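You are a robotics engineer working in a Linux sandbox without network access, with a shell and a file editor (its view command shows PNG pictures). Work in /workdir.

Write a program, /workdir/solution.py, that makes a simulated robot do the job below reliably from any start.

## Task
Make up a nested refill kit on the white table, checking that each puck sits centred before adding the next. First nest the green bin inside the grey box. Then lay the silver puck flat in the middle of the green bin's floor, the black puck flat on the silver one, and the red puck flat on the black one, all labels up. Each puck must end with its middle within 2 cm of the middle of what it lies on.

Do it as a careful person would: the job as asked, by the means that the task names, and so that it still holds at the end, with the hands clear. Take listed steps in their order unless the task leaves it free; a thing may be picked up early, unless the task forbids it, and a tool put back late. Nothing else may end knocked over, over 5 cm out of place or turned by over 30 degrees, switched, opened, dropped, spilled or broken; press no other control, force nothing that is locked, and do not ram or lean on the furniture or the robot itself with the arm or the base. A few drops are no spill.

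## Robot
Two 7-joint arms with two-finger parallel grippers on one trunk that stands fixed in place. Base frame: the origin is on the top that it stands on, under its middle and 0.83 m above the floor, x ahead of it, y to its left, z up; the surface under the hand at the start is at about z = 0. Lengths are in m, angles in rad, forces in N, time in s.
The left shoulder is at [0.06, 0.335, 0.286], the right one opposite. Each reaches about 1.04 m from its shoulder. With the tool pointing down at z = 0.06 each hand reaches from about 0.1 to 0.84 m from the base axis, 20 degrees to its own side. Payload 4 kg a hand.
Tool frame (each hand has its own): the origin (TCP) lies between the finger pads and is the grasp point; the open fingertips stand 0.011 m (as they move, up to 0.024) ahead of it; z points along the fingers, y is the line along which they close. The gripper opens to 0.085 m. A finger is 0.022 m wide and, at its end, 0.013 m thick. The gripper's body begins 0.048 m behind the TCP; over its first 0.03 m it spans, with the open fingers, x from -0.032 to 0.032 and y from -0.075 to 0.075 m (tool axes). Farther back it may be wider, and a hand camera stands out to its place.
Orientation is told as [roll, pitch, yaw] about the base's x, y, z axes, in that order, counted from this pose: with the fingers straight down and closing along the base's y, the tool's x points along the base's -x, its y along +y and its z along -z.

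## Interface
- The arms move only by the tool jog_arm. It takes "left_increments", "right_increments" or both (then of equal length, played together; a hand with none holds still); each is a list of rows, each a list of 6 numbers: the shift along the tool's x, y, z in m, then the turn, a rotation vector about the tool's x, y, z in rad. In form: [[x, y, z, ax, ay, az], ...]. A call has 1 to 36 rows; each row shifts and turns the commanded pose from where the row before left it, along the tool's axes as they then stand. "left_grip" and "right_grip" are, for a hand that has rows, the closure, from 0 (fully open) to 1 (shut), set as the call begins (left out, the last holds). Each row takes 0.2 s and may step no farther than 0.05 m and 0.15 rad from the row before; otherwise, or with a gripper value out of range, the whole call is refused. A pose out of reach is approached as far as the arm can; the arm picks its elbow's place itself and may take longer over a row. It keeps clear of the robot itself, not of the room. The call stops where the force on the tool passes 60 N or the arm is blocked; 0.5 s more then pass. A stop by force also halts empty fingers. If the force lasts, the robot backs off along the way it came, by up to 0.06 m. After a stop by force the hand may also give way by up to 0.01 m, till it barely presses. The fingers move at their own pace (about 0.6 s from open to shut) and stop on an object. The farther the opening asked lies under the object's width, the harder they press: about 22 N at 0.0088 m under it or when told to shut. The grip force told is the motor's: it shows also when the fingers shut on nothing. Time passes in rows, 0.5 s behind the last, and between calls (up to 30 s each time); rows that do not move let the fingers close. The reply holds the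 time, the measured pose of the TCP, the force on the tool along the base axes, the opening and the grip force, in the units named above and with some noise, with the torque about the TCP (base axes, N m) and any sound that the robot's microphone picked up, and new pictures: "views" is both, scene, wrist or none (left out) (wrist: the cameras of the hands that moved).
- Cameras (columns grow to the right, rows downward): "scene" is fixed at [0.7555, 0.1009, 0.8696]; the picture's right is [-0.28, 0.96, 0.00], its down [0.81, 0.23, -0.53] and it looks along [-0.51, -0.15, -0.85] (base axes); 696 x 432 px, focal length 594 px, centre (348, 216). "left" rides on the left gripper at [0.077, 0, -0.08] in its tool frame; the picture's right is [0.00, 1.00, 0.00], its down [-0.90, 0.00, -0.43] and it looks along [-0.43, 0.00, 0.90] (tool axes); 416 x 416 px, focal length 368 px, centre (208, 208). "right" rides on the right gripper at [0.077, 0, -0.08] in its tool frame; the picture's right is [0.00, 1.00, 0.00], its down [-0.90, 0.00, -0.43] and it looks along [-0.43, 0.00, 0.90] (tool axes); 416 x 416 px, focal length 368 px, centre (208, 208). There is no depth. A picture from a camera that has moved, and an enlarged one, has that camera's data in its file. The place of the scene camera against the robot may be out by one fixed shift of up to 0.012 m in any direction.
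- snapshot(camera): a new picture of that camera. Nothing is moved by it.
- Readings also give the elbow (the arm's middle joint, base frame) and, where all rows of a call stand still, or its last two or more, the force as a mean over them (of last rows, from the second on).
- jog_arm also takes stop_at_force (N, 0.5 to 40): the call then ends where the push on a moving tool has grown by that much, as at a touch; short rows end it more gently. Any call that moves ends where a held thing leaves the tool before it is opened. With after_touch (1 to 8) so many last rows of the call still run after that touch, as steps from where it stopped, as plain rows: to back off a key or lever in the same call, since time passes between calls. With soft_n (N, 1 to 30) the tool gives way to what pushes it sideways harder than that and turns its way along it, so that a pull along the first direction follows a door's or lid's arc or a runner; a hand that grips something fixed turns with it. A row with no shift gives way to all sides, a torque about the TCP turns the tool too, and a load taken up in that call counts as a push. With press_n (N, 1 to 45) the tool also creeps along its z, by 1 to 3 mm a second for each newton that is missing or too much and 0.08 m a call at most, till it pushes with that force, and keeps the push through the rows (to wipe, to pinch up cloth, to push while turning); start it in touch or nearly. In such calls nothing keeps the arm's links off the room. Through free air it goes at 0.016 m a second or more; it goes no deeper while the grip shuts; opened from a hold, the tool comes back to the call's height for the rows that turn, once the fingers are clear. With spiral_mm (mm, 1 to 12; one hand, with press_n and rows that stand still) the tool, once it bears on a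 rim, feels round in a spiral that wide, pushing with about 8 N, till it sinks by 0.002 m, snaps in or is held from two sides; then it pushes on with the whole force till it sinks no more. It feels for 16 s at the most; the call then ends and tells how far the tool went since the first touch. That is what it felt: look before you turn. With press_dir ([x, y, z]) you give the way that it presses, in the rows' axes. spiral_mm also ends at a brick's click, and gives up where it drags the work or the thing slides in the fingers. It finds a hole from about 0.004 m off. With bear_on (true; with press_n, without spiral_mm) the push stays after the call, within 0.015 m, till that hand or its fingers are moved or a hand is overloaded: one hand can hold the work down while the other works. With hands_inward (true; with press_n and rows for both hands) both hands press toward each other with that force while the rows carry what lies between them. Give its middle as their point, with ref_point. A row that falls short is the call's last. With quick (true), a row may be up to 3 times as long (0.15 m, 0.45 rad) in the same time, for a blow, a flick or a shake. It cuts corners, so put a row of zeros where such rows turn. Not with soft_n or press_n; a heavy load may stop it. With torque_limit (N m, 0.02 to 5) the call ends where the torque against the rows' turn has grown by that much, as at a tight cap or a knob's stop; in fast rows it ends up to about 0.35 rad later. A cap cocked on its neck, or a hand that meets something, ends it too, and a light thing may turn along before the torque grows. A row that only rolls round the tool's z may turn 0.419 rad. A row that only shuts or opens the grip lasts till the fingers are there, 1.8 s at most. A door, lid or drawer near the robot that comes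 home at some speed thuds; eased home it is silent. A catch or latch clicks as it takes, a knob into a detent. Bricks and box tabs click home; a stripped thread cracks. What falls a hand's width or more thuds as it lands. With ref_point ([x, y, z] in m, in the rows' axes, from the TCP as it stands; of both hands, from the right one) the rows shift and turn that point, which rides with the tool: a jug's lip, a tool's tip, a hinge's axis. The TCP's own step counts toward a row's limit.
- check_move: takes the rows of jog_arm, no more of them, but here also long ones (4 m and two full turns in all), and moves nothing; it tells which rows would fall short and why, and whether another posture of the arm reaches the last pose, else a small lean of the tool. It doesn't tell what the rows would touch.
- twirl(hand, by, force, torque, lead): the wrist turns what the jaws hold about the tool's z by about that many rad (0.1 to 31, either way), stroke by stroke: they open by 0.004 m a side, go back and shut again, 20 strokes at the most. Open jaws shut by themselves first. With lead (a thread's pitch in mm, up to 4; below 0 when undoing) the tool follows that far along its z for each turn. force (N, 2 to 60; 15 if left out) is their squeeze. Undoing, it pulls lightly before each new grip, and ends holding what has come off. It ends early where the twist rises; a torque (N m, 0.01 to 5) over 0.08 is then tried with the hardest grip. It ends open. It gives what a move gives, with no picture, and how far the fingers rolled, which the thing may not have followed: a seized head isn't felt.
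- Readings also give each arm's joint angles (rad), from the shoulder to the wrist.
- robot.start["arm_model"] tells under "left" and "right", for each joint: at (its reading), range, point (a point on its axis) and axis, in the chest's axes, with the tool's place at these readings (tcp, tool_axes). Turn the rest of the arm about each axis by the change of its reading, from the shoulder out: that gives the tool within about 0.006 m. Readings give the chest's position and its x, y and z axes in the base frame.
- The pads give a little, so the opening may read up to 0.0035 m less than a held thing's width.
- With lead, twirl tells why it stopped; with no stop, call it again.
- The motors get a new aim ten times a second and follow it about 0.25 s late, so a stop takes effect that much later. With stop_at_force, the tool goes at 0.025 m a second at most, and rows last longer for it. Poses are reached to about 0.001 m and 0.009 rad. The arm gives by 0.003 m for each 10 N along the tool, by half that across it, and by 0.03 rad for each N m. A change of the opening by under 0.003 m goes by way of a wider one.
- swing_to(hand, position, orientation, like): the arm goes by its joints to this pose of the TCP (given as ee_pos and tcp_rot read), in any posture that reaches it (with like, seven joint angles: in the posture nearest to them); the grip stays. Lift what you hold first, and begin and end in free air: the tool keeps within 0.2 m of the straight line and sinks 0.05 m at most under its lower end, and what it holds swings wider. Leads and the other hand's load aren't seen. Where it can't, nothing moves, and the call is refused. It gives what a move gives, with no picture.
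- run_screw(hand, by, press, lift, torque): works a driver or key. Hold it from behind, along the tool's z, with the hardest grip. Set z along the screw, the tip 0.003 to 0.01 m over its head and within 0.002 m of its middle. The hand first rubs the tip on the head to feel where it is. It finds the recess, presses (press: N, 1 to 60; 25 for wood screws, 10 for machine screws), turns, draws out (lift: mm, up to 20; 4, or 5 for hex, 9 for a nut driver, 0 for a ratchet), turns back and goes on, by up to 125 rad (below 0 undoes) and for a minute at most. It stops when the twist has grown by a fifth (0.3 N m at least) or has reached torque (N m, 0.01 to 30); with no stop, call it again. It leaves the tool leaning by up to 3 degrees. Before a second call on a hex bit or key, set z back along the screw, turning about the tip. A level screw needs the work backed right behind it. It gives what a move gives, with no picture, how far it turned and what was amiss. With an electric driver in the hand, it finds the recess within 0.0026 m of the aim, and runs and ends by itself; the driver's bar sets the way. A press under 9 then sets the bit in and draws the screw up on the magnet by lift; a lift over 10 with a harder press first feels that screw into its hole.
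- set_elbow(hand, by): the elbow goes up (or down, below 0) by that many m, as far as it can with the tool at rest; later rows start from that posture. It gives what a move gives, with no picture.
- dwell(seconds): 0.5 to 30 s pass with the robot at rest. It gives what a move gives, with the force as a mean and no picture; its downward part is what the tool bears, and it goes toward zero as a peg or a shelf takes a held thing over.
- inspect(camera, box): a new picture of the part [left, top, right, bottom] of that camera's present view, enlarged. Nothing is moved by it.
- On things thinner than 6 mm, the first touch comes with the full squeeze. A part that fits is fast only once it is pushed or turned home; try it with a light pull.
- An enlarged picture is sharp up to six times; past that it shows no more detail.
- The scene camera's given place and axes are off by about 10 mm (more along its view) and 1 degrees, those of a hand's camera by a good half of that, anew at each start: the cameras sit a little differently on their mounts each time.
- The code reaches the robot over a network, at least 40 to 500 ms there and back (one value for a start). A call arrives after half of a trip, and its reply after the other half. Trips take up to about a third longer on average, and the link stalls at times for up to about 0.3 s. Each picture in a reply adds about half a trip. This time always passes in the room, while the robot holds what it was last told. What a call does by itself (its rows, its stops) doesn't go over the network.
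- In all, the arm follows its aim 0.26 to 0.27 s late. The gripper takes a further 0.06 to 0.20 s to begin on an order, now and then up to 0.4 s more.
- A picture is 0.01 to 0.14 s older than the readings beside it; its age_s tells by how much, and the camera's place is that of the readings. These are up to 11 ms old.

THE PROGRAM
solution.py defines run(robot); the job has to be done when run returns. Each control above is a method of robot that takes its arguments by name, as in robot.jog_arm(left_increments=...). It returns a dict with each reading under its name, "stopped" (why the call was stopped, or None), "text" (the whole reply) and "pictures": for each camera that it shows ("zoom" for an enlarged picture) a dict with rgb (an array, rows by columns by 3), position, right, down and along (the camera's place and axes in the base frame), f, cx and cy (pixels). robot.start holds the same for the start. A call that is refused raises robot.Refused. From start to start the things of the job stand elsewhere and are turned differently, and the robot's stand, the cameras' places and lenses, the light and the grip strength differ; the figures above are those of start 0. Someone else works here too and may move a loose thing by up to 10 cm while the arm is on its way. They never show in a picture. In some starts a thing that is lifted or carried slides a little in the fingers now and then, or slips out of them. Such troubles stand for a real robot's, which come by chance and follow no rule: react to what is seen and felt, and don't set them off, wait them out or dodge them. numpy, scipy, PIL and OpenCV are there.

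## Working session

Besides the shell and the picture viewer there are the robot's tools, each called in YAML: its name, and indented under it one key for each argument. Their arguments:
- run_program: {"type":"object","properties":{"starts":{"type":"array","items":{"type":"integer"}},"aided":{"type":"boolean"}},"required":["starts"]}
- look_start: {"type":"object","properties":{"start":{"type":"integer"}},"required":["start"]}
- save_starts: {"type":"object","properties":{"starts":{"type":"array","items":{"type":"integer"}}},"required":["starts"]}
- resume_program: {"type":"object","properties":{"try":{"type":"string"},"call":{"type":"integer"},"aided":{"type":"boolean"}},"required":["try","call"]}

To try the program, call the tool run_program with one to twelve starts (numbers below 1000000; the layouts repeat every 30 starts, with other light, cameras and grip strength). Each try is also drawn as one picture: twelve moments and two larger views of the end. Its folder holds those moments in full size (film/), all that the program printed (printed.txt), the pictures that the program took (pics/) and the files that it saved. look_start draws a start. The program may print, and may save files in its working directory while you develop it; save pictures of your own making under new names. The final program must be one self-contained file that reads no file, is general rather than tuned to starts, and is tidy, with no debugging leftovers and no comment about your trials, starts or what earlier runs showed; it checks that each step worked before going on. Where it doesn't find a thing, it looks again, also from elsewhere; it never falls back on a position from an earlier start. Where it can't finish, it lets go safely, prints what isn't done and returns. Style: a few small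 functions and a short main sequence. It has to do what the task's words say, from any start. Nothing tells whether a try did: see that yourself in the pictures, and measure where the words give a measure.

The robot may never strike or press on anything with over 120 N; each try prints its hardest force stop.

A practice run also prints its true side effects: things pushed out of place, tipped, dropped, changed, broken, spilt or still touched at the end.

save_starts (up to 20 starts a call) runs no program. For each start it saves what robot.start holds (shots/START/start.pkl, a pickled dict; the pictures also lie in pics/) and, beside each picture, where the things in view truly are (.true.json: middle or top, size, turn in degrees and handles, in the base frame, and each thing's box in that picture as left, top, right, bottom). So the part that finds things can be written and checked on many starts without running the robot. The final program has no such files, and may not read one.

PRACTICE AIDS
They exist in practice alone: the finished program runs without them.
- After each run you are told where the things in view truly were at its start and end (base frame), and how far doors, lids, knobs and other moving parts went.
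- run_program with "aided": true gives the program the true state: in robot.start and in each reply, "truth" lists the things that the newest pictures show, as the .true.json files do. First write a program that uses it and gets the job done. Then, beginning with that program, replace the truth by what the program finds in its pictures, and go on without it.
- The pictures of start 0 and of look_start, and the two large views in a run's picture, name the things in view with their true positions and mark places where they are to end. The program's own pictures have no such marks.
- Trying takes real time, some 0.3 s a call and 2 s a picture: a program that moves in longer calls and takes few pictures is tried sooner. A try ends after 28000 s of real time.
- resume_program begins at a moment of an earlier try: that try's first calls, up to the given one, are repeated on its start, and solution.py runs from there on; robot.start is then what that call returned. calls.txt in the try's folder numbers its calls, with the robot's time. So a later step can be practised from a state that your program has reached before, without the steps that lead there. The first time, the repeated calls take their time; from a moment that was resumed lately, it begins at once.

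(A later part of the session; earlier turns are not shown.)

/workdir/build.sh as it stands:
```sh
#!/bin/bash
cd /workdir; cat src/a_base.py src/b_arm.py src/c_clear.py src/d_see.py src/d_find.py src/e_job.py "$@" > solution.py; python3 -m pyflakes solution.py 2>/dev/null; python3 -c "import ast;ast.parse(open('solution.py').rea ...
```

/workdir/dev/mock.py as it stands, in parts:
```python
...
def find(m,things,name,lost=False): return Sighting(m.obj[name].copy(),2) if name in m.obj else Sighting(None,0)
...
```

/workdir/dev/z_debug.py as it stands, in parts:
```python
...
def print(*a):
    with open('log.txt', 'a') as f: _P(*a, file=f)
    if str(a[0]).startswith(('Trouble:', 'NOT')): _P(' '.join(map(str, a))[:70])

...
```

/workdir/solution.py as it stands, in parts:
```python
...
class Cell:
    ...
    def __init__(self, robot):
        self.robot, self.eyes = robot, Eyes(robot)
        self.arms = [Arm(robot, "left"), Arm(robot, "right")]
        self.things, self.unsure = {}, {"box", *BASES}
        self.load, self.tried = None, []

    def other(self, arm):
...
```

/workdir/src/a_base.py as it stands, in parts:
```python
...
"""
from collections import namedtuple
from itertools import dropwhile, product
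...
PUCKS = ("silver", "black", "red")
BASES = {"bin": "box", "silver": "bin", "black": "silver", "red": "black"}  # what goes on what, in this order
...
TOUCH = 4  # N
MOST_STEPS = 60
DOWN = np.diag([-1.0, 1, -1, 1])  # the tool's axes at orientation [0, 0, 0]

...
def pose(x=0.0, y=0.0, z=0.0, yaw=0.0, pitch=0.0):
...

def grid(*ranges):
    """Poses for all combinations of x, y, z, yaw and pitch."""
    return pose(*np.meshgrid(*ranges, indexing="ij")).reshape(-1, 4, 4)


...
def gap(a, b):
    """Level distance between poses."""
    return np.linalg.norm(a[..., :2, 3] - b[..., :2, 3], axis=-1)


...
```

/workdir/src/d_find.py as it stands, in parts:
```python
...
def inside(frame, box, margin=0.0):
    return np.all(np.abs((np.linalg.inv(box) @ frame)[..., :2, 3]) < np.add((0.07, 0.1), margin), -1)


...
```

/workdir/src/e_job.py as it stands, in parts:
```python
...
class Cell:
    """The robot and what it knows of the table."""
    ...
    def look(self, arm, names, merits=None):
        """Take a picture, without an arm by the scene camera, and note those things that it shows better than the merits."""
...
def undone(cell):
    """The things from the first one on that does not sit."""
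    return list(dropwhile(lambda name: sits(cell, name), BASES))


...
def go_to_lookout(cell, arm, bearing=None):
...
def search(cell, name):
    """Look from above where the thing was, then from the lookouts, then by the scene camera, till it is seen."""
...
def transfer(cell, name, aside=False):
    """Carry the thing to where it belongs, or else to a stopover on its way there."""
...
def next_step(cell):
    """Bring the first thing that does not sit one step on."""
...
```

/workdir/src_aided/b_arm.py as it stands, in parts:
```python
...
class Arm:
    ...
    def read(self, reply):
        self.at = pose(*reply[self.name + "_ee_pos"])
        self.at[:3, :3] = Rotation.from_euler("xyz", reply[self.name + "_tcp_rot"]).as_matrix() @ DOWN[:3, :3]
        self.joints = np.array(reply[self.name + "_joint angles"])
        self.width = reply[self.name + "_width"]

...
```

```bash
cd /workdir && cat src/e_job.py
```

```text
# ---------------------------------------------------------------- planning

Plan = namedtuple("Plan", "cost arm pick put grasp width")
Load = namedtuple("Load", "arm name grasp origin")


class Cell:
    """The robot and what it knows of the table."""

    def __init__(self, robot):
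        self.robot, self.eyes = robot, Eyes(robot)
        self.arms = [Arm(robot, "left"), Arm(robot, "right")]
        self.things, self.unsure = {}, set()
        self.load, self.tried = None, []

    def other(self, arm):
        return self.arms[arm is self.arms[0]]

    def solids(self, arm, without=None):
        """All that this arm has to keep off, with the other arm at rest."""
        other = self.other(arm)
        tool, points, _ = other.forward(other.inverse(lookout_pose(other, other.rest)[None])[0])
        chain = [other.base[:3, 3], *points[0, [1, 3, 5]], tool[0, :3, 3]]
        found = MAST + [rod(*link) for link in zip(chain, chain[1:], (0.07, 0.08, 0.08, 0.11))]
        return found + [solid for name, frame in self.things.items() if name != without for solid in solids_of(name, frame)]

    def look(self, arm, names, merits=None):
        """Take a picture, without an arm by the scene camera, and note those things that it shows better than the merits."""
        view, merits = self.eyes.view(arm, self.load), {} if merits is None else merits
        for name in names:
            frame, merit = find(view, self.things, name, name in self.unsure)
            if merit > merits.get(name, 1):
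                merits[name] = merit
                self.note(name, frame)
        return merits

    def note(self, name, frame):
        """Keep a thing's pose; where the bin has moved, the pucks in it have gone along."""
        before = self.things.get(name, frame)
        if name == "bin" and gap(before, frame) > 0.01:
            for puck in set(PUCKS) & set(self.things):
                if gap(self.things[puck], before) < 0.05:
                    self.things[puck] = frame @ np.linalg.inv(before) @ self.things[puck]
        self.things[name] = frame
        self.unsure.discard(name)

    def doubt(self, name, why):
        self.unsure.add(name)
        return Trouble(f"the {name} {why}")


def lookout_pose(arm, bearing):
    """High and close to the shoulder, the camera looking out."""
    return arm.base @ pose(yaw=bearing) @ pose(0.17, 0, HIGH + 0.03, 0.4 * arm.side) @ DOWN


def hovering(name, tool):
    return raised(tool, HANDLING[name].hover - tool[2, 3])


def puck_grasps(*pitches):
    """Tool poses on a flat puck, leaning about the closing line, the fingertips just off the ground."""
    pitches = np.radians(pitches)
    lean = np.abs(pitches)
    pinch = 0.003 + 0.002 * np.sin(lean)
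    into = (PUCK_H / 2 + pinch - 0.0035 - 0.011 * np.sin(lean)) / np.cos(lean)
    return pose(z=pinch, pitch=pitches) @ pose(z=tip_reach(2 * PUCK_R) - np.maximum(into, 0.002)) @ DOWN


def bin_grasps():
    """Tool poses on the bin's back wall and side walls."""
    walls = [(0.059, 0, np.pi / 2, 0.024), (0.004, 0.0498, 0, 0.012), (0.004, -0.0498, 0, 0.012)]
    return np.array([pose(x, y, BIN_H - 0.008, yaw + flip, pitch) @ pose(z=tip_reach(0.008) + 0.008 - depth) @ DOWN
                     for (x, y, yaw, depth), flip, pitch in product(walls, (0, np.pi), np.radians(LEANS))])


def reach_costs(cell, arm, name, tools, width):
    """Joint angles at these tool poses, and what speaks against each: little room, clutter, lean, turning, earlier failures."""
    joints, cost = column_cost(arm, tools, width, cell.solids(arm, name), HANDLING[name].hover)
    balls = hand_balls(width)
    centres = place(tools, balls[:, :3])
    cost += 3 * np.max(cell.eyes.clutter_near(centres, 0.005) * (centres[..., 2] - balls[:, 3] < 0.036), -1)
    cost += 1.8 * np.arccos(np.clip(-tools[..., 2, 2], -1, 1)) ** 2 + 0.08 * np.abs(joints - arm.joints).max(-1)
    return joints, cost + sum(2.0 * (unlike(tools, tool) < 0.03) for tool in cell.tried)


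def way(cell, arm, start, goal, name=None, grasp=None):
    """A path for the open hand, or for the hand that holds the named thing with this grasp."""
    balls = np.r_[hand_balls(HANDLING[name].release), load_balls(name, grasp)] if name else hand_balls(OPEN)
    return route(arm, start, goal, balls, cell.solids(arm, name))


def best_plan(cell, name, grasps, goals, arms):
    """The cheapest way for one of the arms to take the thing with one of the grasps and set it on one of the goals, or None."""
    frame, plans, puts = cell.things[name], [], goals[:, None] @ grasps
    picks = (frame @ pose(yaw=TURNS if name in PUCKS and label_up(frame) else [0]))[:, None] @ grasps
    for arm in arms if len(goals) else ():
        put_joints, put_cost = reach_costs(cell, arm, name, puts, HANDLING[name].release)
        for narrower, width in enumerate(HANDLING[name].openings):
            joints, cost = reach_costs(cell, arm, name, picks, width)
            cost += 0.4 * narrower + 6 * np.abs(grasps[:, 1, 3])
            total = cost[:, None] + put_cost + 0.08 * np.abs(joints[:, None] - put_joints).max(-1)
            for index in np.argsort(total, axis=None)[:5]:
                start, goal, grasp = np.unravel_index(index, total.shape)
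                plans.append(Plan(total.flat[index], arm, picks[start, grasp], puts[goal, grasp], grasps[grasp], width))
    for plan in sorted((plan for plan in plans if plan.cost < np.inf), key=lambda plan: plan.cost):
        above = hovering(name, plan.pick)
        if way(cell, plan.arm, above, hovering(name, plan.put), name, plan.grasp) is not None and (
                lined_up(plan.arm.aim, above) or way(cell, plan.arm, plan.arm.aim, above) is not None):
            return plan
    return None


def goals_of(cell, name):
    """The poses in which the thing lies as asked."""
    under = cell.things[BASES[name]]
    if name == "bin":
        return under @ grid(0, 0, BOX_FLOOR, (np.pi / 2, -np.pi / 2), 0)
    if name == "silver":
        return under @ grid(-STACK_SHIFT, 0, BIN_FLOOR + PUCK_H / 2, TURNS, 0)
    return raised(grid(*under[:3, 3], heading(cell.things["bin"]) + TURNS, 0), PUCK_H)


def free_spots(cell, name):
    """A few bare places near the thing, within easy reach of the arm that serves the box."""
    spots = grid(np.arange(0.12, 0.56, 0.02), np.arange(-0.45, 0.75, 0.02), 0.0, 0, 0)
    box, reach = cell.things["box"], 0.09 if name == "bin" else 0.06
    server = min(cell.arms, key=lambda arm: abs(gap(arm.base, box) - 0.42))
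    room = np.min([distance(solid, spots[:, :3, 3] + (0, 0, 0.01)) for solid in cell.solids(server, name)], 0)
    spots = spots[(room > reach) & (np.abs(gap(spots, server.base) - 0.45) < 0.16) & (gap(spots, box) > 0.15)]
    return peaks(lambda some: 2 - gap(some, cell.things[name]) - 30 * cell.eyes.clutter_near(some[:, :3, 3], reach / 3), spots, 8, 0.05)


def moves_for(cell, name):
    """Ways to bring the thing on, the most direct first: grasps, and stopovers on the table (None: where it belongs)."""
    def stopovers(z, pitch):
        return (spots[:, None] @ grid(0, 0, z, TURNS[::2], pitch)).reshape(-1, 4, 4)

    spots, flat = free_spots(cell, name), puck_grasps(*LEANS)
    if name == "bin":
        return [(bin_grasps(), None), (bin_grasps(), stopovers(0, 0))]
    if label_up(cell.things[name]) > 0:
        return [(flat, None), (flat, stopovers(PUCK_H / 2, 0))]
    on_edge, tipping = stopovers(PUCK_R, np.pi / 2), puck_grasps(-40)  # a puck is turned over by two quarter turns
    if len(on_edge):
        costs = [reach_costs(cell, arm, name, on_edge @ tipping, HANDLING[name].openings[0])[1] for arm in cell.arms]
        on_edge = on_edge[np.min(costs, 0) < 2.5]
    if label_up(cell.things[name]) < 0:
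        return [(DOWN @ puck_grasps(50), on_edge), (DOWN @ flat, stopovers(PUCK_H / 2, np.pi))]
    by_faces = pose(pitch=-np.pi / 2) @ pose(yaw=[[np.pi / 2], [-np.pi / 2]]) @ puck_grasps(-16, 0, 16)
    return [(tipping, stopovers(PUCK_H / 2, 0)), (by_faces.reshape(-1, 4, 4), on_edge)]


def sits(cell, name):
    """Whether the thing was seen to lie centred on what it belongs on."""
    if cell.unsure & {name, BASES[name]}:
        return False
    frame, under = cell.things[name], cell.things[BASES[name]]
    if name == "bin":
        return inside(frame, under, (-0.04, -0.055))
    level = abs(frame[2, 3] - goals_of(cell, name)[0, 2, 3]) < 0.01
    return level and label_up(frame) > 0 and gap(frame, under) < (0.016 if name == "silver" else 0.011)


def undone(cell):
    """The things from the first one on that does not sit."""
    return list(dropwhile(lambda name: sits(cell, name), BASES))


# ---------------------------------------------------------------- moving and searching

def lined_up(a, b):
    return gap(a, b) < 0.015 and np.abs(step(a, b)[3:]).max() < 0.25


def travel(cell, arm, goal):
    if lined_up(arm.aim, goal):
        arm.move(goal)
        return
    path = way(cell, arm, arm.aim, goal, *(cell.load[1:3] if cell.load else ()))
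    if path is None:
        raise Trouble(f"there is no clear way for the {arm.name} hand")
    arm.jog(paced(path))
    arm.lift_elbow()


def go_to_lookout(cell, arm, bearing=None):
    goal = lookout_pose(arm, arm.rest if bearing is None else bearing)
    if arm.aim[2, 3] < HIGH - 0.01:
        x, y = (arm.aim - arm.base)[:2, 3]
        travel(cell, arm, raised(lookout_pose(arm, np.clip(np.arctan2(y, x), *arm.bearings)), -0.02))
    if np.abs(step(arm.aim, goal)).max() > 0.01:
        arm.swing(goal)


def survey(cell):
    """Raise both hands, look over the whole table and keep the best sighting of each thing."""
    (left, right), merits = cell.arms, {}
    for arm in cell.arms:
        arm.jog(line(arm.aim, raised(arm.aim, HIGH + 0.01 - arm.aim[2, 3])), HANDLING["red"].openings[0])
    for arm, bearing in ((right, 0.7), (right, None), (left, -0.6), (left, 0.2), (left, None)):
        go_to_lookout(cell, arm, bearing)
        cell.look(arm, ("binder", "box", *BASES), merits)


def look_closely(cell, frame, names):
    """Look for these things from above this place."""
    tools = grid(*frame[:2, 3], 0.25, TURNS, np.radians((0, 16))) @ DOWN @ pose(0.02)
    costs = np.array([reach_costs(cell, arm, "bin", tools, OPEN)[1] + gap(arm.aim, frame) for arm in cell.arms])
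    if costs.min() < np.inf:
        arm, tool = cell.arms[costs.min(1).argmin()], tools[costs.min(0).argmin()]
        go_to_lookout(cell, cell.other(arm))
        travel(cell, arm, tool)
        cell.look(arm, names)


def search(cell, name):
    """Look from above where the thing was, then from the lookouts, then by the scene camera, till it is seen."""
    last = cell.things.get(name)
    if last is not None:
        look_closely(cell, last, ("box", "bin") if name in ("box", "bin") else [name])
    views = [(arm, bearing) for arm in cell.arms for bearing in np.linspace(*arm.bearings, 6)]
    for arm, bearing in sorted(views, key=lambda view: gap(lookout_pose(*view) @ pose(-0.17), pose(0.35) if last is None else last)):
        if name in cell.unsure:
            go_to_lookout(cell, cell.other(arm))
            go_to_lookout(cell, arm, bearing)
            cell.look(arm, [name])
    if name in cell.unsure and not cell.look(None, [name]):
        raise Trouble(f"the {name} cannot be found")


# ---------------------------------------------------------------- picking and placing

def has_moved(cell, arm, name, by=0.008):
    """Look from a poor place: only a clear move of the thing is noted."""
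    frame, merit = find(cell.eyes.view(arm, cell.load), cell.things, name)
    moved = merit > 1 and gap(frame, cell.things[name]) > by
    if moved:
        cell.note(name, frame)
    return moved


def approach(cell, arm, name, tool, aim, landmark):
    """Come down over the pose that aim() gives from its own look, till the landmark stays where it was seen."""
    for _ in range(5):
        travel(cell, arm, hovering(name, tool))
        tool = aim()
        if lined_up(hovering(name, tool), arm.aim):
            arm.move(raised(tool, LOW))
            if not landmark or not has_moved(cell, arm, landmark):
                return tool
    raise Trouble(f"the {arm.name} hand could not line up")


def holding(cell):
    low, high = HANDLING[cell.load.name].held
    return low < cell.load.arm.width < high


def check_hold(cell):
    if not holding(cell):
        raise Trouble(f"the {cell.load.name} is not in the fingers")


def pick(cell, name, plan, replan):
    def aim():
        nonlocal plan
        if not cell.look(arm, [name]):
            cell.tried.append(plan.pick)
            raise cell.doubt(name, "is not where it was")
        plan = replan([arm]) if label_up(cell.things[name]) == side_up else None
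        if not plan:
            raise Trouble(f"the {name} cannot be taken as planned")
        if abs(arm.width - plan.width) > 0.004:
            arm.grip(plan.width)
        return plan.pick

    arm, side_up = plan.arm, label_up(cell.things[name])
    tool = approach(cell, arm, name, plan.pick, aim, name)
    cell.tried.append(tool)
    if arm.move(tool, touch=TOUCH):
        if arm.at[2, 3] > tool[2, 3] + 0.006:
            raise cell.doubt(name, "is not clear for the fingers")
        arm.move(raised(arm.at, 0.002))
    if name == "bin" and has_moved(cell, arm, name):
        raise Trouble("the bin was moved")
    cell.load = Load(arm, name, plan.grasp, tool)
    cell.unsure.add(name)
    arm.grip(0)
    check_hold(cell)
    arm.move(hovering(name, tool), stride=0.02)


def check_base(cell, arm, name):
    """With the thing in hand, see where its base is now, and that all that was laid before still sits."""
    if name == "bin":
        has_moved(cell, arm, "box", 0.02)
    elif "bin" not in cell.look(arm, sorted({"bin", BASES[name]})):
        raise cell.doubt("bin", "is not where it was")
    elif undone(cell)[0] != name:
        raise cell.doubt(undone(cell)[0], "no longer sits")


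def set_down(cell, stopovers):
    """Lower the load where it belongs, or on one of the stopovers, till it bears there, and let go."""
    def best_tool():
        check_hold(cell)
        tools = (goals_of(cell, name) if stopovers is None else stopovers) @ grasp
        cost = reach_costs(cell, arm, name, tools, HANDLING[name].release)[1]
        if cost.min() == np.inf:
            raise Trouble(f"there is no room to set the {name} down")
        return tools[cost.argmin()]

    def aim():
        if stopovers is None:
            check_base(cell, arm, name)
        return best_tool()

    arm, name, grasp, _ = cell.load
    tool = approach(cell, arm, name, best_tool(), aim, "bin" if name in PUCKS and stopovers is None else None)
    if not arm.move(raised(tool, -0.009), touch=TOUCH) or arm.at[2, 3] > tool[2, 3] + HANDLING[name].sag:
        cell.tried.append(tool)
        raise cell.doubt(BASES[name], f"did not take the {name} at the right height")
    release(cell, tool)


def release(cell, tool):
    arm, name, grasp, _ = cell.load
    cell.things[name], cell.load = tool @ np.linalg.inv(grasp), None
    arm.grip(HANDLING[name].release)
    arm.move(hovering(name, arm.aim))
    cell.look(arm, [name])


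def transfer(cell, name, aside=False):
    """Carry the thing to where it belongs, or else to a stopover on its way there."""
    def plan_for(arms):
        return best_plan(cell, name, grasps, goals_of(cell, name) if stopovers is None else stopovers, arms)

    for grasps, stopovers in moves_for(cell, name):
        plan = None if aside and stopovers is None else plan_for(cell.arms)
        if plan:
            go_to_lookout(cell, cell.other(plan.arm))
            pick(cell, name, plan, plan_for)
            set_down(cell, stopovers)
            cell.tried.clear()
            return
    raise cell.doubt(name, "lies where no hand can take it")


def free_hands(cell):
    """After trouble: put back what is still held, and raise the open hands."""
    cell.robot.dwell(seconds=1.0)
    if cell.load:
        arm, name, _, origin = cell.load
        arm.grip(0)
        if holding(cell):
            travel(cell, arm, hovering(name, origin))
            arm.move(raised(origin, -0.009), touch=TOUCH)
            release(cell, origin)
        else:
            cell.load = None
            arm.grip(HANDLING[name].release)
    for arm in cell.arms:
        if arm.aim[2, 3] < HANDLING["bin"].hover:
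            arm.move(hovering("bin", arm.aim))


# ---------------------------------------------------------------- the job

def next_step(cell):
    """Bring the first thing that does not sit one step on."""
    name, *later = undone(cell)
    for needed in ("box", BASES[name], name):
        if needed in cell.unsure:
            search(cell, needed)
            return
    in_box = [puck for puck in (name, *later) if puck in PUCKS and puck in cell.things and inside(cell.things[puck], cell.things["box"])]
    if set(in_box) - {name}:
        transfer(cell, max(in_box, key=lambda puck: cell.things[puck][2, 3]), aside=True)
        return
    transfer(cell, name)
    if name == "bin":
        cell.unsure.add("box")


def attempt(action, cell):
    """Run an action; tells whether it went without trouble."""
    try:
        action(cell)
    except Trouble as trouble:
        print("Trouble:", trouble)
        return False
    return True


def withdraw(cell):
    for arm in cell.arms:
        go_to_lookout(cell, arm)


def run(robot):
    cell = Cell(robot)
    fine = any(attempt(survey, cell) for _ in range(3))
    cell.unsure = {"box"} | set(BASES) - set(cell.things)  # the box has to be known better than it shows from afar
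    for _ in range(MOST_STEPS):
        if undone(cell):
            fine = attempt(next_step if fine else free_hands, cell)
    if not fine:
        attempt(free_hands, cell)
    attempt(withdraw, cell)
    for name, base in BASES.items():
        print(f"NOT DONE: the {name} on the {base}" if name in undone(cell) else
              f"The {name} sits on the {base}, {1000 * gap(cell.things[name], cell.things[base]):.0f} mm off its middle.")
```

```bash
cd /workdir && cat dev/mock.py dev/z_debug.py dev/z_flip.py; nproc; ls; ls runs 2>/dev/null | tail; cat dev/vlib.py
```

```text
"""Kinematic stand-in for the robot, for checking the planner offline."""
import sys,pickle,json,time,types,io,contextlib,traceback
SRC=''.join(open('/workdir/src/'+f).read() for f in ('a_base.py','b_arm.py','c_clear.py','d_see.py','d_find.py','e_job.py'))
exec(compile(SRC,'sol','exec'))
class Eyes(Eyes):
    def view(s,arm,load):
        m=s.robot; P=table_points(MAP_STEP).copy(); P[...,2]=0.01; m.t+=0.4
        sol=MAST[:1]+[e for _,e in m.extra]+[q for k,g in m.obj.items() for q in solids_of(k,g)]
        s.clutter=1.0*(np.min([distance(q,P) for q in sol],0)<0.005)
        return m
def find(m,things,name,lost=False): return Sighting(m.obj[name].copy(),2) if name in m.obj else Sighting(None,0)
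_pick=pick
def pick(cell,name,plan,replan):
    print('plan',name,plan.arm.name,'cost','%.1f'%plan.cost,'w',plan.width,'pitch','%.0f'%np.degrees(np.arcsin(plan.pick[2,0]))); _pick(cell,name,plan,replan)
class Mock:
    class Refused(Exception): pass
    def __init__(s,n,seed=None):
        s.start=pickle.load(open(f'/workdir/shots/{n}/start.pkl','rb')); s.t=0; s.obj={}; s.held=None; s.minroom=(9,''); s.rng=np.random.default_rng(seed)
        t=json.load(open(f'/workdir/shots/{n}/pics/000_scene.true.json'))['things']
        for c in('left','right'):
            for x in json.load(open(f'/workdir/shots/{n}/pics/000_{c}.true.json'))['things']:
                if x['name']!='puck' and not any(y['name']==x['name'] for y in t): t.append(x)
        for nm,p in zip(PUCKS,[x for x in t if x['name']=='puck']): s.obj[nm]=pose(*p['centre'][:2],PUCK_H/2)
        s.extra=[]
        for x in t:
            p=x.get('centre',x.get('top')); a=np.radians(x.get('yaw',0))
            if x['name']=='parts bin': s.obj['bin']=pose(*p[:2],0,a)
            elif x['name'] in('parts box','spare box'): s.obj['box']=pose(*p[:2],0,a)
            elif x['name']=='ring binder': s.obj['binder']=pose(*p[:2],0,a+np.pi/2)
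            elif x['name']!='puck' and len(x.get('size',[]))==3: s.extra.append((x['name'],Solid(pose(*p,a),np.array(x['size'])/2,0)))
        if seed is not None:
            nm=s.rng.choice(['bin','box',*PUCKS]); rad={'bin':.08,'box':.12}
            for _ in range(200):
                a=s.rng.uniform(0,6.3); d=s.rng.uniform(.04,.1); f=pose(d*np.cos(a),d*np.sin(a))@s.obj[nm]@pose(yaw=s.rng.uniform(-.3,.3))
                pts=place(f,np.array([[x,y,0.] for x in np.linspace(-1,1,5) for y in np.linspace(-1,1,5)])*{'bin':(.065,.052,0),'box':(.07,.1,0)}.get(nm,(.016,.016,0))); pts[:,2]=0.012
                sol=MAST[:1]+[rod((.06,y,0),(.06,y,.2),.05) for y in(-.33,.33)]+[e for _,e in s.extra]+[q for k,g in s.obj.items() if k!=nm for q in solids_of(k,g)]
                if min(distance(q,pts).min() for q in sol)>0.02 and pts[:,0].min()>-0.03 and (nm=='box' or gap(f,s.obj['box'])>0.09) and (nm=='bin' or gap(f,s.obj['bin'])>0.07): s.obj[nm]=f; s.moved=nm; break
        if len(sys.argv)>3 and sys.argv[3] in('down','edge'):
            k=PUCKS[(n+(seed or 0))%3]; s.obj[k]=pose(*s.obj[k][:2,3],*((PUCK_H/2,0,np.pi) if sys.argv[3]=='down' else (PUCK_R,s.rng.uniform(0,6.3),np.pi/2)))
        s.arm={h:Arm(s,h) for h in('left','right')}
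        s.start['truth']=s.truth()
    def truth(s):
        o=[]
        for k in('bin','box',*PUCKS,'binder'):
            if k not in s.obj: continue
            f=s.obj[k]; o.append(dict(name={'bin':'parts bin','box':'parts box','binder':'ring binder'}.get(k,'puck'),centre=list(f[:3,3]),yaw=np.degrees(heading(f))-90*(k=='binder'),tilt=0,foot_top_z=[f[2,3]-PUCK_H/2*(k in PUCKS),0]))
        return o
    def reply(s,stopped=None):
        r=dict(stopped=stopped,t=s.t,truth=s.truth())
        for h,a in s.arm.items():
            T=a.forward(a.joints[None])[0][0]
            r[h+'_ee_pos']=T[:3,3]; r[h+'_tcp_rot']=Rotation.from_matrix((T@DOWN)[:3,:3]).as_euler('xyz'); r[h+'_joint angles']=a.joints.copy(); r[h+'_width']=a.width
        return r
    def check(s,a,what):
        T,P,_=a.forward(a.joints[None]); b=hand_balls(max(a.width,0.003))
        if s.held and s.held[0] is a: s.obj[s.held[1]]=T[0]@s.held[2]
        pts=place(T[0],b[:,:3]); rad=b[:,3]
        sh=np.linspace(0,1,6)[:,None]; lk=np.r_[P[0,3]+sh*(P[0,5]-P[0,3]),P[0,3]+sh*(P[0,1]-P[0,3])]
        pts=np.r_[pts,lk]; rad=np.r_[rad,np.full(12,0.045)]
        for k,q in [('mast',m) for m in MAST]+s.extra+[('binder',q) for q in (solids_of('binder',s.obj['binder']) if 'binder' in s.obj else [])]:
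            r=(distance(q,pts)-rad).min()
            if r<s.minroom[0]: s.minroom=(round(float(r),3),f'{k} {a.name} {what} t={s.t:.0f}')
    def servo(s,a,goal,null=0):
        for i in range(8):
            T,P,A=a.forward(a.joints[None]); T,P,A=T[0],P[0],A[0]
            e=np.r_[goal[:3,3]-T[:3,3],Rotation.from_matrix(goal[:3,:3]@T[:3,:3].T).as_rotvec()]
            if np.abs(e).max()<2e-4: break
            J=np.c_[np.cross(A,T[:3,3]-P),A].T
            for _ in range(2):
                dq=J.T@np.linalg.solve(J@J.T+1e-5*np.eye(6),e); q=a.joints+dq
                bad=(q<a.limits[:,0])|(q>a.limits[:,1])
                if not bad.any(): break
                J[:,bad]=0
            a.joints=np.clip(a.joints+dq/max(1,np.abs(dq).max()/.2),*a.limits.T)
    def support(s,k):
        f=s.obj[k]; z=0
        if gap(f,s.obj['box'])<0.06: z=BOX_FLOOR
        if k in PUCKS:
            if gap(f,s.obj['bin'])<0.04: z=s.obj['bin'][2,3]+BIN_FLOOR
            for o in PUCKS:
                if o!=k and gap(f,s.obj[o])<0.02: z=max(z,s.obj[o][2,3]+PUCK_H/2)
            z+=PUCK_H/2 if label_up(f) else PUCK_R
        return z
    def jog_arm(s,stop_at_force=None,**kw):
        h='left' if 'left_increments' in kw else 'right'; a=s.arm[h]; s.t+=0.9
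        if h+'_grip' in kw:
            w=OPEN*(1-kw[h+'_grip']); s.t+=0.6
            if w<0.001:
                if not s.held:
                    k=min((k for k in BASES),key=lambda k:np.linalg.norm(s.obj[k][:3,3]+(0,0,0.06*(k=='bin'))-a.aim[:3,3]-0.015*a.aim[:3,2])-0.055*(k=='bin'))
                    s.held=(a,k,np.linalg.inv(a.aim)@s.obj[k])
                a.width=0.011 if s.held[1]=='bin' else 0.038
            else:
                a.width=w
                if s.held and s.held[0] is a: k=s.held[1]; s.held=None; s.obj[k][2,3]=s.support(k)
        for r in kw[h+'_increments']:
            r=np.array(r); assert np.linalg.norm(r[:3])<=0.05 and np.linalg.norm(r[3:])<=0.15
            D=pose(*r[:3]); D[:3,:3]=Rotation.from_rotvec(r[3:]).as_matrix(); a.aim=a.aim@D
            s.t+=max(0.2,np.linalg.norm(r[:3])/0.025 if stop_at_force else 0)
            hit=0
            if s.held and s.held[0] is a:
                s.obj[s.held[1]]=a.aim@s.held[2]; hit=s.support(s.held[1])-s.obj[s.held[1]][2,3]
                if hit>0.002: a.aim=raised(a.aim,hit)
            s.servo(a,a.aim); s.check(a,'jog')
            if hit>0.002: return s.reply('as much as was asked')
        return s.reply()
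    def swing_to(s,hand,position,orientation,like):
        a=s.arm[hand]; q0=a.joints; g=pose(*position); g[:3,:3]=Rotation.from_euler('xyz',orientation).as_matrix()@DOWN[:3,:3]
        s.t+=1+2.6*np.abs(like-q0).max()
        for u in np.linspace(0,1,20): a.joints=q0+u*(np.array(like)-q0); s.check(a,'swing')
        a.aim=g; return s.reply()
    def set_elbow(s,hand,by):
        a=s.arm[hand]; a.joints=a.inverse(a.aim[None])[0][0]; s.t+=2; return s.reply()
    def snapshot(s,camera): s.t+=0.4; return s.reply()
    def dwell(s,seconds): s.t+=seconds; return s.reply()
def one(arg):
    n,seed=arg; t=time.time(); m=Mock(n,seed); buf=io.StringIO()
    with contextlib.redirect_stdout(buf):
        try: run(m)
        except Exception: print('CRASH',traceback.format_exc()[-700:])
    L=buf.getvalue().splitlines()
    brief=' '.join(f"{l.split()[1]}:{l.split()[2][0]}/{l.split()[4]}/p{l.split()[8]}" for l in L if l.startswith('plan'))
    bad=[l for l in L if l.startswith('Trouble')]
    ok=L and L[-1].startswith('The red sits')
    return f"{n:2d} {seed} {getattr(m,'moved','')} {'ok' if ok else 'FAIL'} T={m.t:.0f} cpu={time.time()-t:.0f} {m.minroom} {brief} {sorted(set(bad)) or ''}"+('\n'+'\n'.join(L) if 'v' in sys.argv or any('CRASH' in l for l in L) else '')
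if __name__=='__main__':
    from multiprocessing import Pool
    jobs=[(n,sd) for sd in eval(sys.argv[2]) for n in eval(sys.argv[1])]
    with Pool(2) as p:
        for r in p.imap(one,jobs): print(r,flush=True)


# ================================================================ development only
import pickle as _pickle
from itertools import combinations as _comb
_S = dict(n=-1, cell=None, out={})
_P = print
def print(*a):
    with open('log.txt', 'a') as f: _P(*a, file=f)
    if str(a[0]).startswith(('Trouble:', 'NOT')): _P(' '.join(map(str, a))[:70])

def _truth(truth, cell):
    th = cell.things; out = {}; held = cell.load.name if cell.load else None
    pk = [x for x in truth if x['name'] == 'puck']
    if len(pk) == 3: names = PUCKS
    else:
        last = _S.setdefault('last', {})
        where = {n: (cell.load.arm.at if n == held else last.get(n, pose(9, 9))) for n in PUCKS}
        names = min(_comb(PUCKS, len(pk)), key=lambda c: sum(min(0.15, np.linalg.norm(where[n][:3, 3] - p['centre']), np.linalg.norm(th.get(n, pose(9))[:3, 3] - p['centre'])) for n, p in zip(c, pk)))
    for n, p in zip(names, pk): out[n] = pose(*p['centre'][:2], np.mean(p['foot_top_z'])); out[n + '_tilt'] = p['tilt']
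    for x in truth:
        if x['name'] == 'parts bin': out['bin'] = pose(*x['centre'][:2], x['foot_top_z'][0], np.radians(x['yaw'])); out['bin_tilt'] = x['tilt']
        if x['name'] == 'parts box': out['box'] = pose(*x['centre'][:2], 0, np.radians(x['yaw']))
        if x['name'] == 'spare box': out['box'] = pose(*x['top'][:2], 0, np.radians(x['yaw']))
        if x['name'] == 'ring binder': out['binder'] = pose(*x['centre'][:2], 0, np.radians(x['yaw'] + 90))
    _S.setdefault('last', {}).update(out)
    return out

class _Robot:
    def __init__(s, r): s.r = r; s.start = r.start; s.Refused = r.Refused; s.calls = 0
    def __getattr__(s, k):
        def call(**kw):
            s.calls += 1; reply = getattr(s.r, k)(**kw); cell = _S['cell']; _S['t'] = reply.get('t') or _S.get('t')
            if k == 'snapshot':
                _S['n'] += 1; _S['out'] = _truth(reply['truth'], cell) if 'truth' in reply else {}; load = cell.load
                _S['dump'] = dict(cam=kw['camera'], pic=reply['pictures'][kw['camera']], truth=reply.get('truth'), known=dict(cell.things), out=_S['out'], held=load.name if load else None, grasp=load.grasp if load else None, arms=[(a.at, a.joints, a.width) for a in cell.arms], shifts=dict(cell.eyes.shifts), call=s.calls)
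                _pickle.dump(_S['dump'], open(f"v{_S['n']:03d}.pkl", 'wb'))
            return reply
        return call

_Cell, _find, _run, _pick, _release = Cell, find, run, pick, release
class Cell(_Cell):
    def __init__(s, robot):
        super().__init__(robot); _S['cell'] = s
        if 'truth' in robot.start: _truth(robot.start['truth'], s)

def find(view, things, name, lost=False):
    f, m = _find(view, things, name, lost); t = _S['out'].get(name); n = _S['n']
    if n > 4 or m > 1:
        txt = f"  v{n} z{view.frame[2, 3]:.2f} {name} m{m:.1f}" + (f" at {np.round(f[:3, 3], 3)} up{label_up(f)}" if f is not None else '')
        if t is not None and f is not None:
            e = (f - t)[:3, 3] * 1000
            txt += f" err {np.round(e)} tilt {_S['out'].get(name + '_tilt')}" + (' BAD' if m > 1 and np.linalg.norm(e) > (20 if view.frame[2, 3] > 0.45 else 8) else ' MISS' if m <= 1 else '')
        elif m > 1 and _S['out']: txt += ' GHOST'
        print(txt)
    return Sighting(f, m)

def pick(cell, name, plan, replan):
    print(f"plan {name} {plan.arm.name} cost {plan.cost:.1f} w {plan.width} pitch {np.degrees(np.arcsin(plan.pick[2, 0])):.0f} to {np.round(plan.put[:3, 3], 3)} t={_S.get('t')} call {cell.robot.calls}")
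    _pick(cell, name, plan, replan)

def release(cell, tool):
    print('release', cell.load.name, np.round(step(tool, cell.load.arm.at)[:3] * 1000), cell.load.arm.width)
    _release(cell, tool)

def run(robot):
    _run(_Robot(robot)); print('T', _S.get('t'))

# harness: turn pucks over with the truth and keep pictures of each attitude
_find2 = find
def find(view, things, name):
    t = _S['out'].get(name)
    if name in PUCKS and name in things and label_up(things[name]) < 1:
        if t is None: return Sighting(None, 0)
        f = things[name].copy(); f[:2, 3] = t[:2, 3]; print('  truth', name, np.round((t - things[name])[:3, 3] * 1000), _S['out'][name + '_tilt']); return Sighting(f, 2)
    return _find2(view, things, name)

def _turn(cell, name, grasps, z, pitch):
    goals = (free_spots(cell, name)[:, None] @ grid(0, 0, z, TURNS[::2], pitch)).reshape(-1, 4, 4)
    if pitch == np.pi / 2:
        costs = [reach_costs(cell, arm, name, goals @ grasps[1], 0.066)[1] for arm in cell.arms]; goals = goals[np.min(costs, 0) < 3.5]
    plan_for = lambda arms: best_plan(cell, name, grasps[0], goals, arms)
    plan = plan_for(cell.arms); go_to_lookout(cell, cell.other(plan.arm)); pick(cell, name, plan, plan_for); set_down(cell, goals); cell.tried.clear()

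def _pictures(cell, name):
    f = cell.things[name]; look_closely(cell, f, [name])
    for arm, b in sorted([(a, b) for a in cell.arms for b in np.linspace(*a.bearings, 6)], key=lambda v: gap(lookout_pose(*v) @ pose(-0.17), f))[:2]:
        go_to_lookout(cell, cell.other(arm)); go_to_lookout(cell, arm, b); cell.look(arm, [name])

def run(robot):
    cell = Cell(_Robot(robot)); survey(cell); cell.unsure.clear()
    for name in PUCKS:
        try:
            _turn(cell, name, (puck_grasps(50), DOWN @ puck_grasps(-40)), PUCK_R, np.pi / 2) if False else None
            # label up -> on edge (label facing back) -> label down
            goals = (free_spots(cell, name)[:, None] @ grid(0, 0, PUCK_R, TURNS[::2], -np.pi / 2)).reshape(-1, 4, 4)
            second = DOWN @ puck_grasps(-40)
            goals = goals[np.min([reach_costs(cell, arm, name, goals @ second, 0.066)[1] for arm in cell.arms], 0) < 3.5]
            for grasps, g in ((puck_grasps(50), lambda: goals), (second, lambda: (free_spots(cell, name)[:, None] @ grid(0, 0, PUCK_H / 2, TURNS[::2], np.pi)).reshape(-1, 4, 4))):
                g = g(); plan_for = lambda arms: best_plan(cell, name, grasps, g, arms)
                plan = plan_for(cell.arms)
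                if not plan: raise Trouble('no plan')
                go_to_lookout(cell, cell.other(plan.arm)); pick(cell, name, plan, plan_for); set_down(cell, g); cell.tried.clear(); _pictures(cell, name)
            if name == 'red':
                for _ in range(2): transfer(cell, name, aside=True); _pictures(cell, name)
        except Trouble as t:
            print('Trouble', t); _P('Trouble', name, str(t)[:60]); attempt(free_hands, cell)
    withdraw(cell); cell.look(None, [])
2
build.sh
dev
pics
runs
shots
solution.py
src
src_aided
start0
010_start63
010_start65
010_start66
010_start69
010_start71
010_start74
011_start104
011_start90
011_start93
011_start96
import sys,pickle,glob,time,json,os
sys.path.insert(0,'/workdir/dev')
from mont import mont
exec(compile(''.join(open('/workdir/src/'+f).read() for f in ('a_base.py','b_arm.py','c_clear.py','d_see.py','d_find.py')),'sol','exec'))
np.set_printoptions(linewidth=200,precision=4,suppress=True)
def load(run,n): return pickle.load(open(glob.glob(f'/workdir/runs/*{run}/v{int(n):03d}.pkl')[-1],'rb'))
def draw(im,view,shape,frame,col):
    rays=shape.points-(np.linalg.inv(frame)@view.frame[:,3])[:3]; fr=np.einsum('ki,kfi->fk',rays,shape.faces)<0
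    k=im.shape[0]/view.rgb.shape[0]
    for s in np.flatnonzero(fr[0]!=fr[1]):
        h=shape.tangents[s]*shape.lengths[s]*0.35
        a,b=(view.pixels(frame,[shape.points[s]-h,shape.points[s]+h])+0.5)*k-0.5
        if np.abs([a,b]).max()<5000: cv2.line(im,tuple(np.int32(a*16)),tuple(np.int32(b*16)),col,1,cv2.LINE_AA,4)
def draw(im,view,parts,frame,col):
    k=im.shape[0]/view.rgb.shape[0]; m=np.zeros(im.shape[:2],np.uint8)
    for p in parts: cv2.fillConvexPoly(m,cv2.convexHull(np.int32(16*((view.pixels(frame,p)+0.5)*k-0.5))),1,shift=4)
    im[(m>0)&(cv2.erode(m,np.ones((3,3)))==0)]=col
CAL=pickle.load(open('/workdir/dev/cal.pkl','rb'))
def true_view(run,v):
    view=View(v['pic']); k=[k for k in CAL if k[0].endswith(run) and k[1]==v['cam']]
    if k:
        x=CAL[k[0]]; D=pose(*x[:3]); D[:3,:3]=Rotation.from_rotvec(x[3:]).as_matrix(); view.frame=view.frame@D
    return view
def armof(v): return v['arms'][v['cam']=='right']
PADS=pickle.load(open('/workdir/dev/pads.pkl','rb')) if os.path.exists('/workdir/dev/pads.pkl') else {}
def pad_view(run,v):
    view=View(v['pic'])
    if v['cam']!='scene':
        T,_,w=armof(v); s=[x for k,x in PADS.items() if k[0].endswith(run) and k[1]==v['cam']][0]
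        if s is not None: view.frame[:3,3]+=T[:3,:3]@s
        view.hidden=view.mask(T,finger_parts(w))
        if v['held']:
            view.hidden|=view.mask(T@np.linalg.inv(v['grasp']),[1.15*PUCK_CORNERS] if v['held'] in PUCKS else BIN_PARTS)
    return view
RUNS=[d.split('/')[-1] for d in sorted(glob.glob('/workdir/runs/00[89]_*'))]
def views(run): return [(int(f[-7:-4]),pickle.load(open(f,'rb'))) for f in sorted(glob.glob(f'/workdir/runs/{run}/v*.pkl'))]
def run_view(v):
    view=View(v['pic'])
    if v['cam']!='scene':
        T,_,w=armof(v); view.frame[:3,3]+=T[:3,:3]@v['shifts'].get(v['cam'],np.zeros(3)); view.hidden=view.mask(T,finger_parts(w))
        if v['held']: view.hidden|=view.mask(T@np.linalg.inv(v['grasp']),[1.15*PUCK_CORNERS] if v['held'] in PUCKS else BIN_PARTS)
    return view
NEW=[d.split('/')[-1] for d in sorted(glob.glob('/workdir/runs/01*_*'))]
def any_view(run,n):
    v=load(run,n)
    if 'shifts' not in v: return v,pad_view(run,v)
    if n<12 and os.path.exists(f'/workdir/runs/{run}/v{n+1:03d}.pkl'): v['shifts']=load(run,n+1)['shifts']
    return v,run_view(v)
```

```bash
cd /workdir && python3 - <<'EOF'
import re
p='src/e_job.py'; s=open(p).read()
old=s[s.index('def next_step(cell):'):]
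new='''def next_step(cell):
    """Bring the first thing that does not sit one step on; a puck that lies in the box too early is laid aside."""
    name, *later = undone(cell)
    box = cell.things.get("box", NOWHERE)
    in_box = [puck for puck in (name, *later) if puck in PUCKS and inside(cell.things.get(puck, NOWHERE), box)]
    missing = [needed for needed in ("box", BASES[name], name, *in_box) if needed in cell.unsure]
    if missing:
        search(cell, missing[0])
    elif set(in_box) - {name}:
        transfer(cell, max(in_box, key=lambda puck: cell.things[puck][2, 3]), aside=True)
    else:
        transfer(cell, name)
        if name == "bin":
            cell.unsure.add("box")


def attempt(action, cell):
    """Run an action; tells whether it went without trouble."""
    try:
        action(cell)
    except (Trouble, cell.robot.Refused) as trouble:
        print("Trouble:", trouble)
        cell.troubles[str(trouble)] += 1
        return False
    return True


def withdraw(cell):
    for arm in cell.arms:
        go_to_lookout(cell, arm)


def report(cell):
    for name, base in BASES.items():
        if name in undone(cell):
            print(f"NOT DONE: the {name} does not sit on the {base}.")
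        else:
            print(f"The {name} sits on the {base}, {1000 * gap(cell.things[name], cell.things[base]):.0f} mm off its middle.")


def run(robot):
    cell = Cell(robot)
    fine = any(attempt(survey, cell) for _ in range(3))
    cell.unsure.add("box")  # it has to be known better than it shows from afar
    for _ in range(MOST_STEPS):
        if undone(cell) and max(cell.troubles.values(), default=0) < PATIENCE:
            fine = attempt(next_step if fine else free_hands, cell)
    if not fine:
        attempt(free_hands, cell)
    attempt(withdraw, cell)
    report(cell)
'''
s=s.replace(old,new)
s=s.replace('''        self.things, self.unsure = {}, set()
        self.load, self.tried = None, []
''','''        self.things, self.unsure = {}, {"box", *BASES}
        self.load, self.tried, self.troubles = None, [], Counter()
''')
s=s.replace('''    def look(self, arm, names, merits=None):
        """Take a picture, without an arm by the scene camera, and note those things that it shows better than the merits."""
        view, merits = self.eyes.view(arm, self.load), {} if merits is None else merits
        for name in names:
            frame, merit = find(view, self.things, name, name in self.unsure)
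''','''    def look(self, arm, names, merits=None):
        """Take a picture, without an arm by the scene camera, and note those things that it shows better than the merits."""
        view, lost, merits = self.eyes.view(arm, self.load), self.unsure if merits is None else (), merits or {}
        for name in names:
            frame, merit = find(view, self.things, name, name in lost)
''') if False else s
open(p,'w').write(s)
p='src/a_base.py'; s=open(p).read()
s=s.replace('from collections import namedtuple','from collections import Counter, namedtuple')
s=s.replace('MOST_STEPS = 60\n','MOST_STEPS = 80\nPATIENCE = 6  # how often the same trouble may come\n')
s=s.replace('''def grid(*ranges):''','''NOWHERE = pose(9, 9, -1)


def grid(*ranges):''')
open(p,'w').write(s)
EOF
grep -n "pose(9)\|pose(z=-1)" src/*.py
```

```text
src/d_find.py:42:    green, hidden, known, box = view.tint(1, 0.08), view.hidden, things.get("bin"), things.get("box", pose(9))
src/d_find.py:187:        known = things.get(name, pose(z=-1))
```

```bash
cd /workdir && python3 - <<'EOF'
p='src/e_job.py'; s=open(p).read()
s=s.replace('''self.things, self.unsure = {}, {"box", *BASES}''','''self.things, self.unsure = {}, set()''')
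s=s.replace('''    cell.unsure.add("box")  # it has to be known better than it shows from afar
''','''    cell.unsure = {"box"} | set(BASES) - set(cell.things)  # the box has to be known better than it shows from afar
''')
open(p,'w').write(s)
p='src/d_find.py'; s=open(p).read()
s=s.replace('things.get("box", pose(9))','things.get("box", NOWHERE)').replace('things.get(name, pose(z=-1))','things.get(name, NOWHERE)')
open(p,'w').write(s)
EOF
export OMP_NUM_THREADS=1 OPENBLAS_NUM_THREADS=1
./build.sh dev/z_debug.py; (timeout 570 python3 dev/mock.py "range(30)" "[None]" > dev/mock_a.txt 2>&1; cut -c1-220 dev/mock_a.txt)
```

```text
 1264  7508 61144 solution.py
 0 None  ok T=180 cpu=15 (0.036, 'binder left jog t=104') bin:r/0.7/p0 silver:r/2.5/p0 black:l/3.2/p8 red:r/1.8/p8 
 1 None  ok T=176 cpu=15 (0.018, 'cross screwdriver right jog t=74') bin:r/1.6/p0 silver:r/2.5/p0 black:l/3.5/p-8 red:l/1.5/p8 
 2 None  ok T=162 cpu=13 (0.017, 'cross screwdriver left jog t=81') bin:l/1.6/p16 silver:l/2.4/p0 black:l/3.5/p8 red:l/1.5/p16 
 3 None  ok T=168 cpu=13 (0.012, 'binder left jog t=2') bin:l/0.7/p-8 silver:l/2.5/p0 black:l/3.1/p-16 red:l/1.6/p-8 
 4 None  ok T=206 cpu=17 (0.01, 'binder left jog t=34') bin:l/1.0/p-8 silver:r/2.6/p0 black:l/3.6/p-16 red:r/1.9/p-16 
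 5 None  ok T=170 cpu=13 (0.013, 'binder left jog t=46') bin:l/1.7/p-16 silver:l/2.4/p0 black:l/3.1/p-8 red:l/1.5/p8 
 6 None  ok T=148 cpu=15 (0.02, 'mast right jog t=92') bin:r/1.5/p0 silver:r/2.3/p0 black:r/3.1/p8 red:r/1.3/p8 
 7 None  ok T=169 cpu=13 (0.009, 'mast left jog t=112') bin:r/0.6/p0 silver:r/2.8/p-8 black:l/4.2/p16 red:l/1.7/p16 
 8 None  ok T=177 cpu=13 (0.047, 'binder left jog t=79') bin:r/1.0/p-8 silver:l/3.3/p8 black:l/3.1/p-8 red:l/2.3/p-24 
 9 None  ok T=168 cpu=13 (0.014, 'cross screwdriver right jog t=82') bin:r/0.8/p8 silver:r/2.4/p0 black:r/3.2/p-16 red:r/2.5/p-24 
10 None  ok T=157 cpu=15 (0.025, 'mast right jog t=102') bin:r/0.7/p0 silver:r/2.3/p0 black:r/2.9/p-8 red:r/1.3/p-8 
11 None  ok T=176 cpu=11 (0.016, 'cross screwdriver left jog t=73') bin:l/0.6/p0 silver:l/2.9/p8 black:l/4.7/p-32 red:l/3.5/p-32 
12 None  ok T=179 cpu=14 (0.008, 'binder left jog t=51') bin:l/2.4/p8 silver:l/2.5/p0 black:l/3.1/p-8 red:r/2.5/p-24 
13 None  ok T=167 cpu=14 (0.023, 'mast left jog t=110') bin:r/1.1/p16 silver:l/2.6/p0 black:l/3.0/p8 red:l/1.3/p8 
14 None  ok T=189 cpu=15 (0.01, 'mast right jog t=118') bin:l/2.1/p-8 silver:l/2.4/p0 black:r/3.5/p8 red:l/1.5/p8 
15 None  ok T=179 cpu=14 (0.033, 'binder left jog t=2') bin:l/0.8/p0 silver:r/2.5/p0 black:r/3.0/p-8 red:r/1.7/p-16 
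16 None  ok T=171 cpu=15 (0.007, 'mast right jog t=111') bin:r/1.0/p0 silver:r/2.3/p0 black:r/4.1/p-16 red:r/2.8/p-32 
17 None  ok T=175 cpu=16 (0.002, 'mast left jog t=109') bin:r/0.9/p0 silver:l/2.6/p0 black:l/3.9/p8 red:r/2.3/p-16 
18 None  ok T=177 cpu=19 (0.005, 'binder right jog t=44') bin:r/1.5/p24 silver:r/2.4/p0 black:r/4.3/p-24 red:r/1.4/p-8 
19 None  ok T=175 cpu=19 (0.042, 'binder left jog t=50') bin:l/1.1/p-16 silver:l/2.8/p8 black:l/3.0/p-8 red:r/1.9/p-16 
20 None  ok T=177 cpu=19 (0.033, 'binder right jog t=45') bin:r/1.2/p16 silver:r/2.5/p0 black:l/3.3/p-8 red:r/1.7/p-8 
21 None  ok T=165 cpu=21 (0.019, 'mast right jog t=90') bin:r/1.3/p0 silver:r/2.5/p0 black:r/3.2/p8 red:r/1.5/p8 
22 None  ok T=166 cpu=21 (0.035, 'binder right jog t=36') bin:r/0.9/p16 silver:r/2.4/p0 black:l/3.1/p-8 red:l/1.3/p8 
23 None  ok T=177 cpu=19 (0.019, 'binder right jog t=41') bin:r/1.7/p0 silver:r/2.5/p0 black:r/3.4/p-16 red:r/1.4/p-8 
24 None  ok T=172 cpu=14 (0.094, 'cross screwdriver left jog t=142') bin:l/1.1/p-8 silver:l/3.1/p-16 black:l/4.3/p-24 red:l/2.1/p-16 
25 None  ok T=154 cpu=19 (0.016, 'cross screwdriver right jog t=72') bin:r/0.7/p0 silver:r/2.3/p0 black:r/3.1/p-8 red:r/1.3/p-8 
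26 None  ok T=186 cpu=16 (0.0, 'mast right jog t=125') bin:l/1.1/p-16 silver:r/2.8/p0 black:r/4.9/p-8 red:r/1.6/p-16 
27 None  ok T=166 cpu=16 (0.016, 'cross screwdriver right jog t=68') bin:r/0.6/p0 silver:r/2.4/p0 black:l/4.1/p-16 red:l/2.0/p-24 
28 None  ok T=183 cpu=19 (0.056, 'cross screwdriver right jog t=90') bin:l/1.3/p-16 silver:r/2.7/p8 black:r/3.1/p8 red:r/1.5/p-8 
29 None  ok T=206 cpu=18 (0.009, 'binder left jog t=56') bin:l/2.0/p-8 silver:r/2.5/p0 black:l/3.9/p-16 red:r/1.7/p8 
```

```bash
cd /workdir && export OMP_NUM_THREADS=1 OPENBLAS_NUM_THREADS=1; nohup sh -c 'python3 dev/mock.py "range(30)" "[1,2]" > dev/mock_b.txt 2>&1; python3 dev/mock.py "range(0,30,2)" "[None]" down > dev/mock_c.txt 2>&1; python3 dev/mock.py "range(1,30,2)" "[None]" edge > dev/mock_d.txt 2>&1' >/dev/null 2>&1 &
echo started
```

```text
started
```

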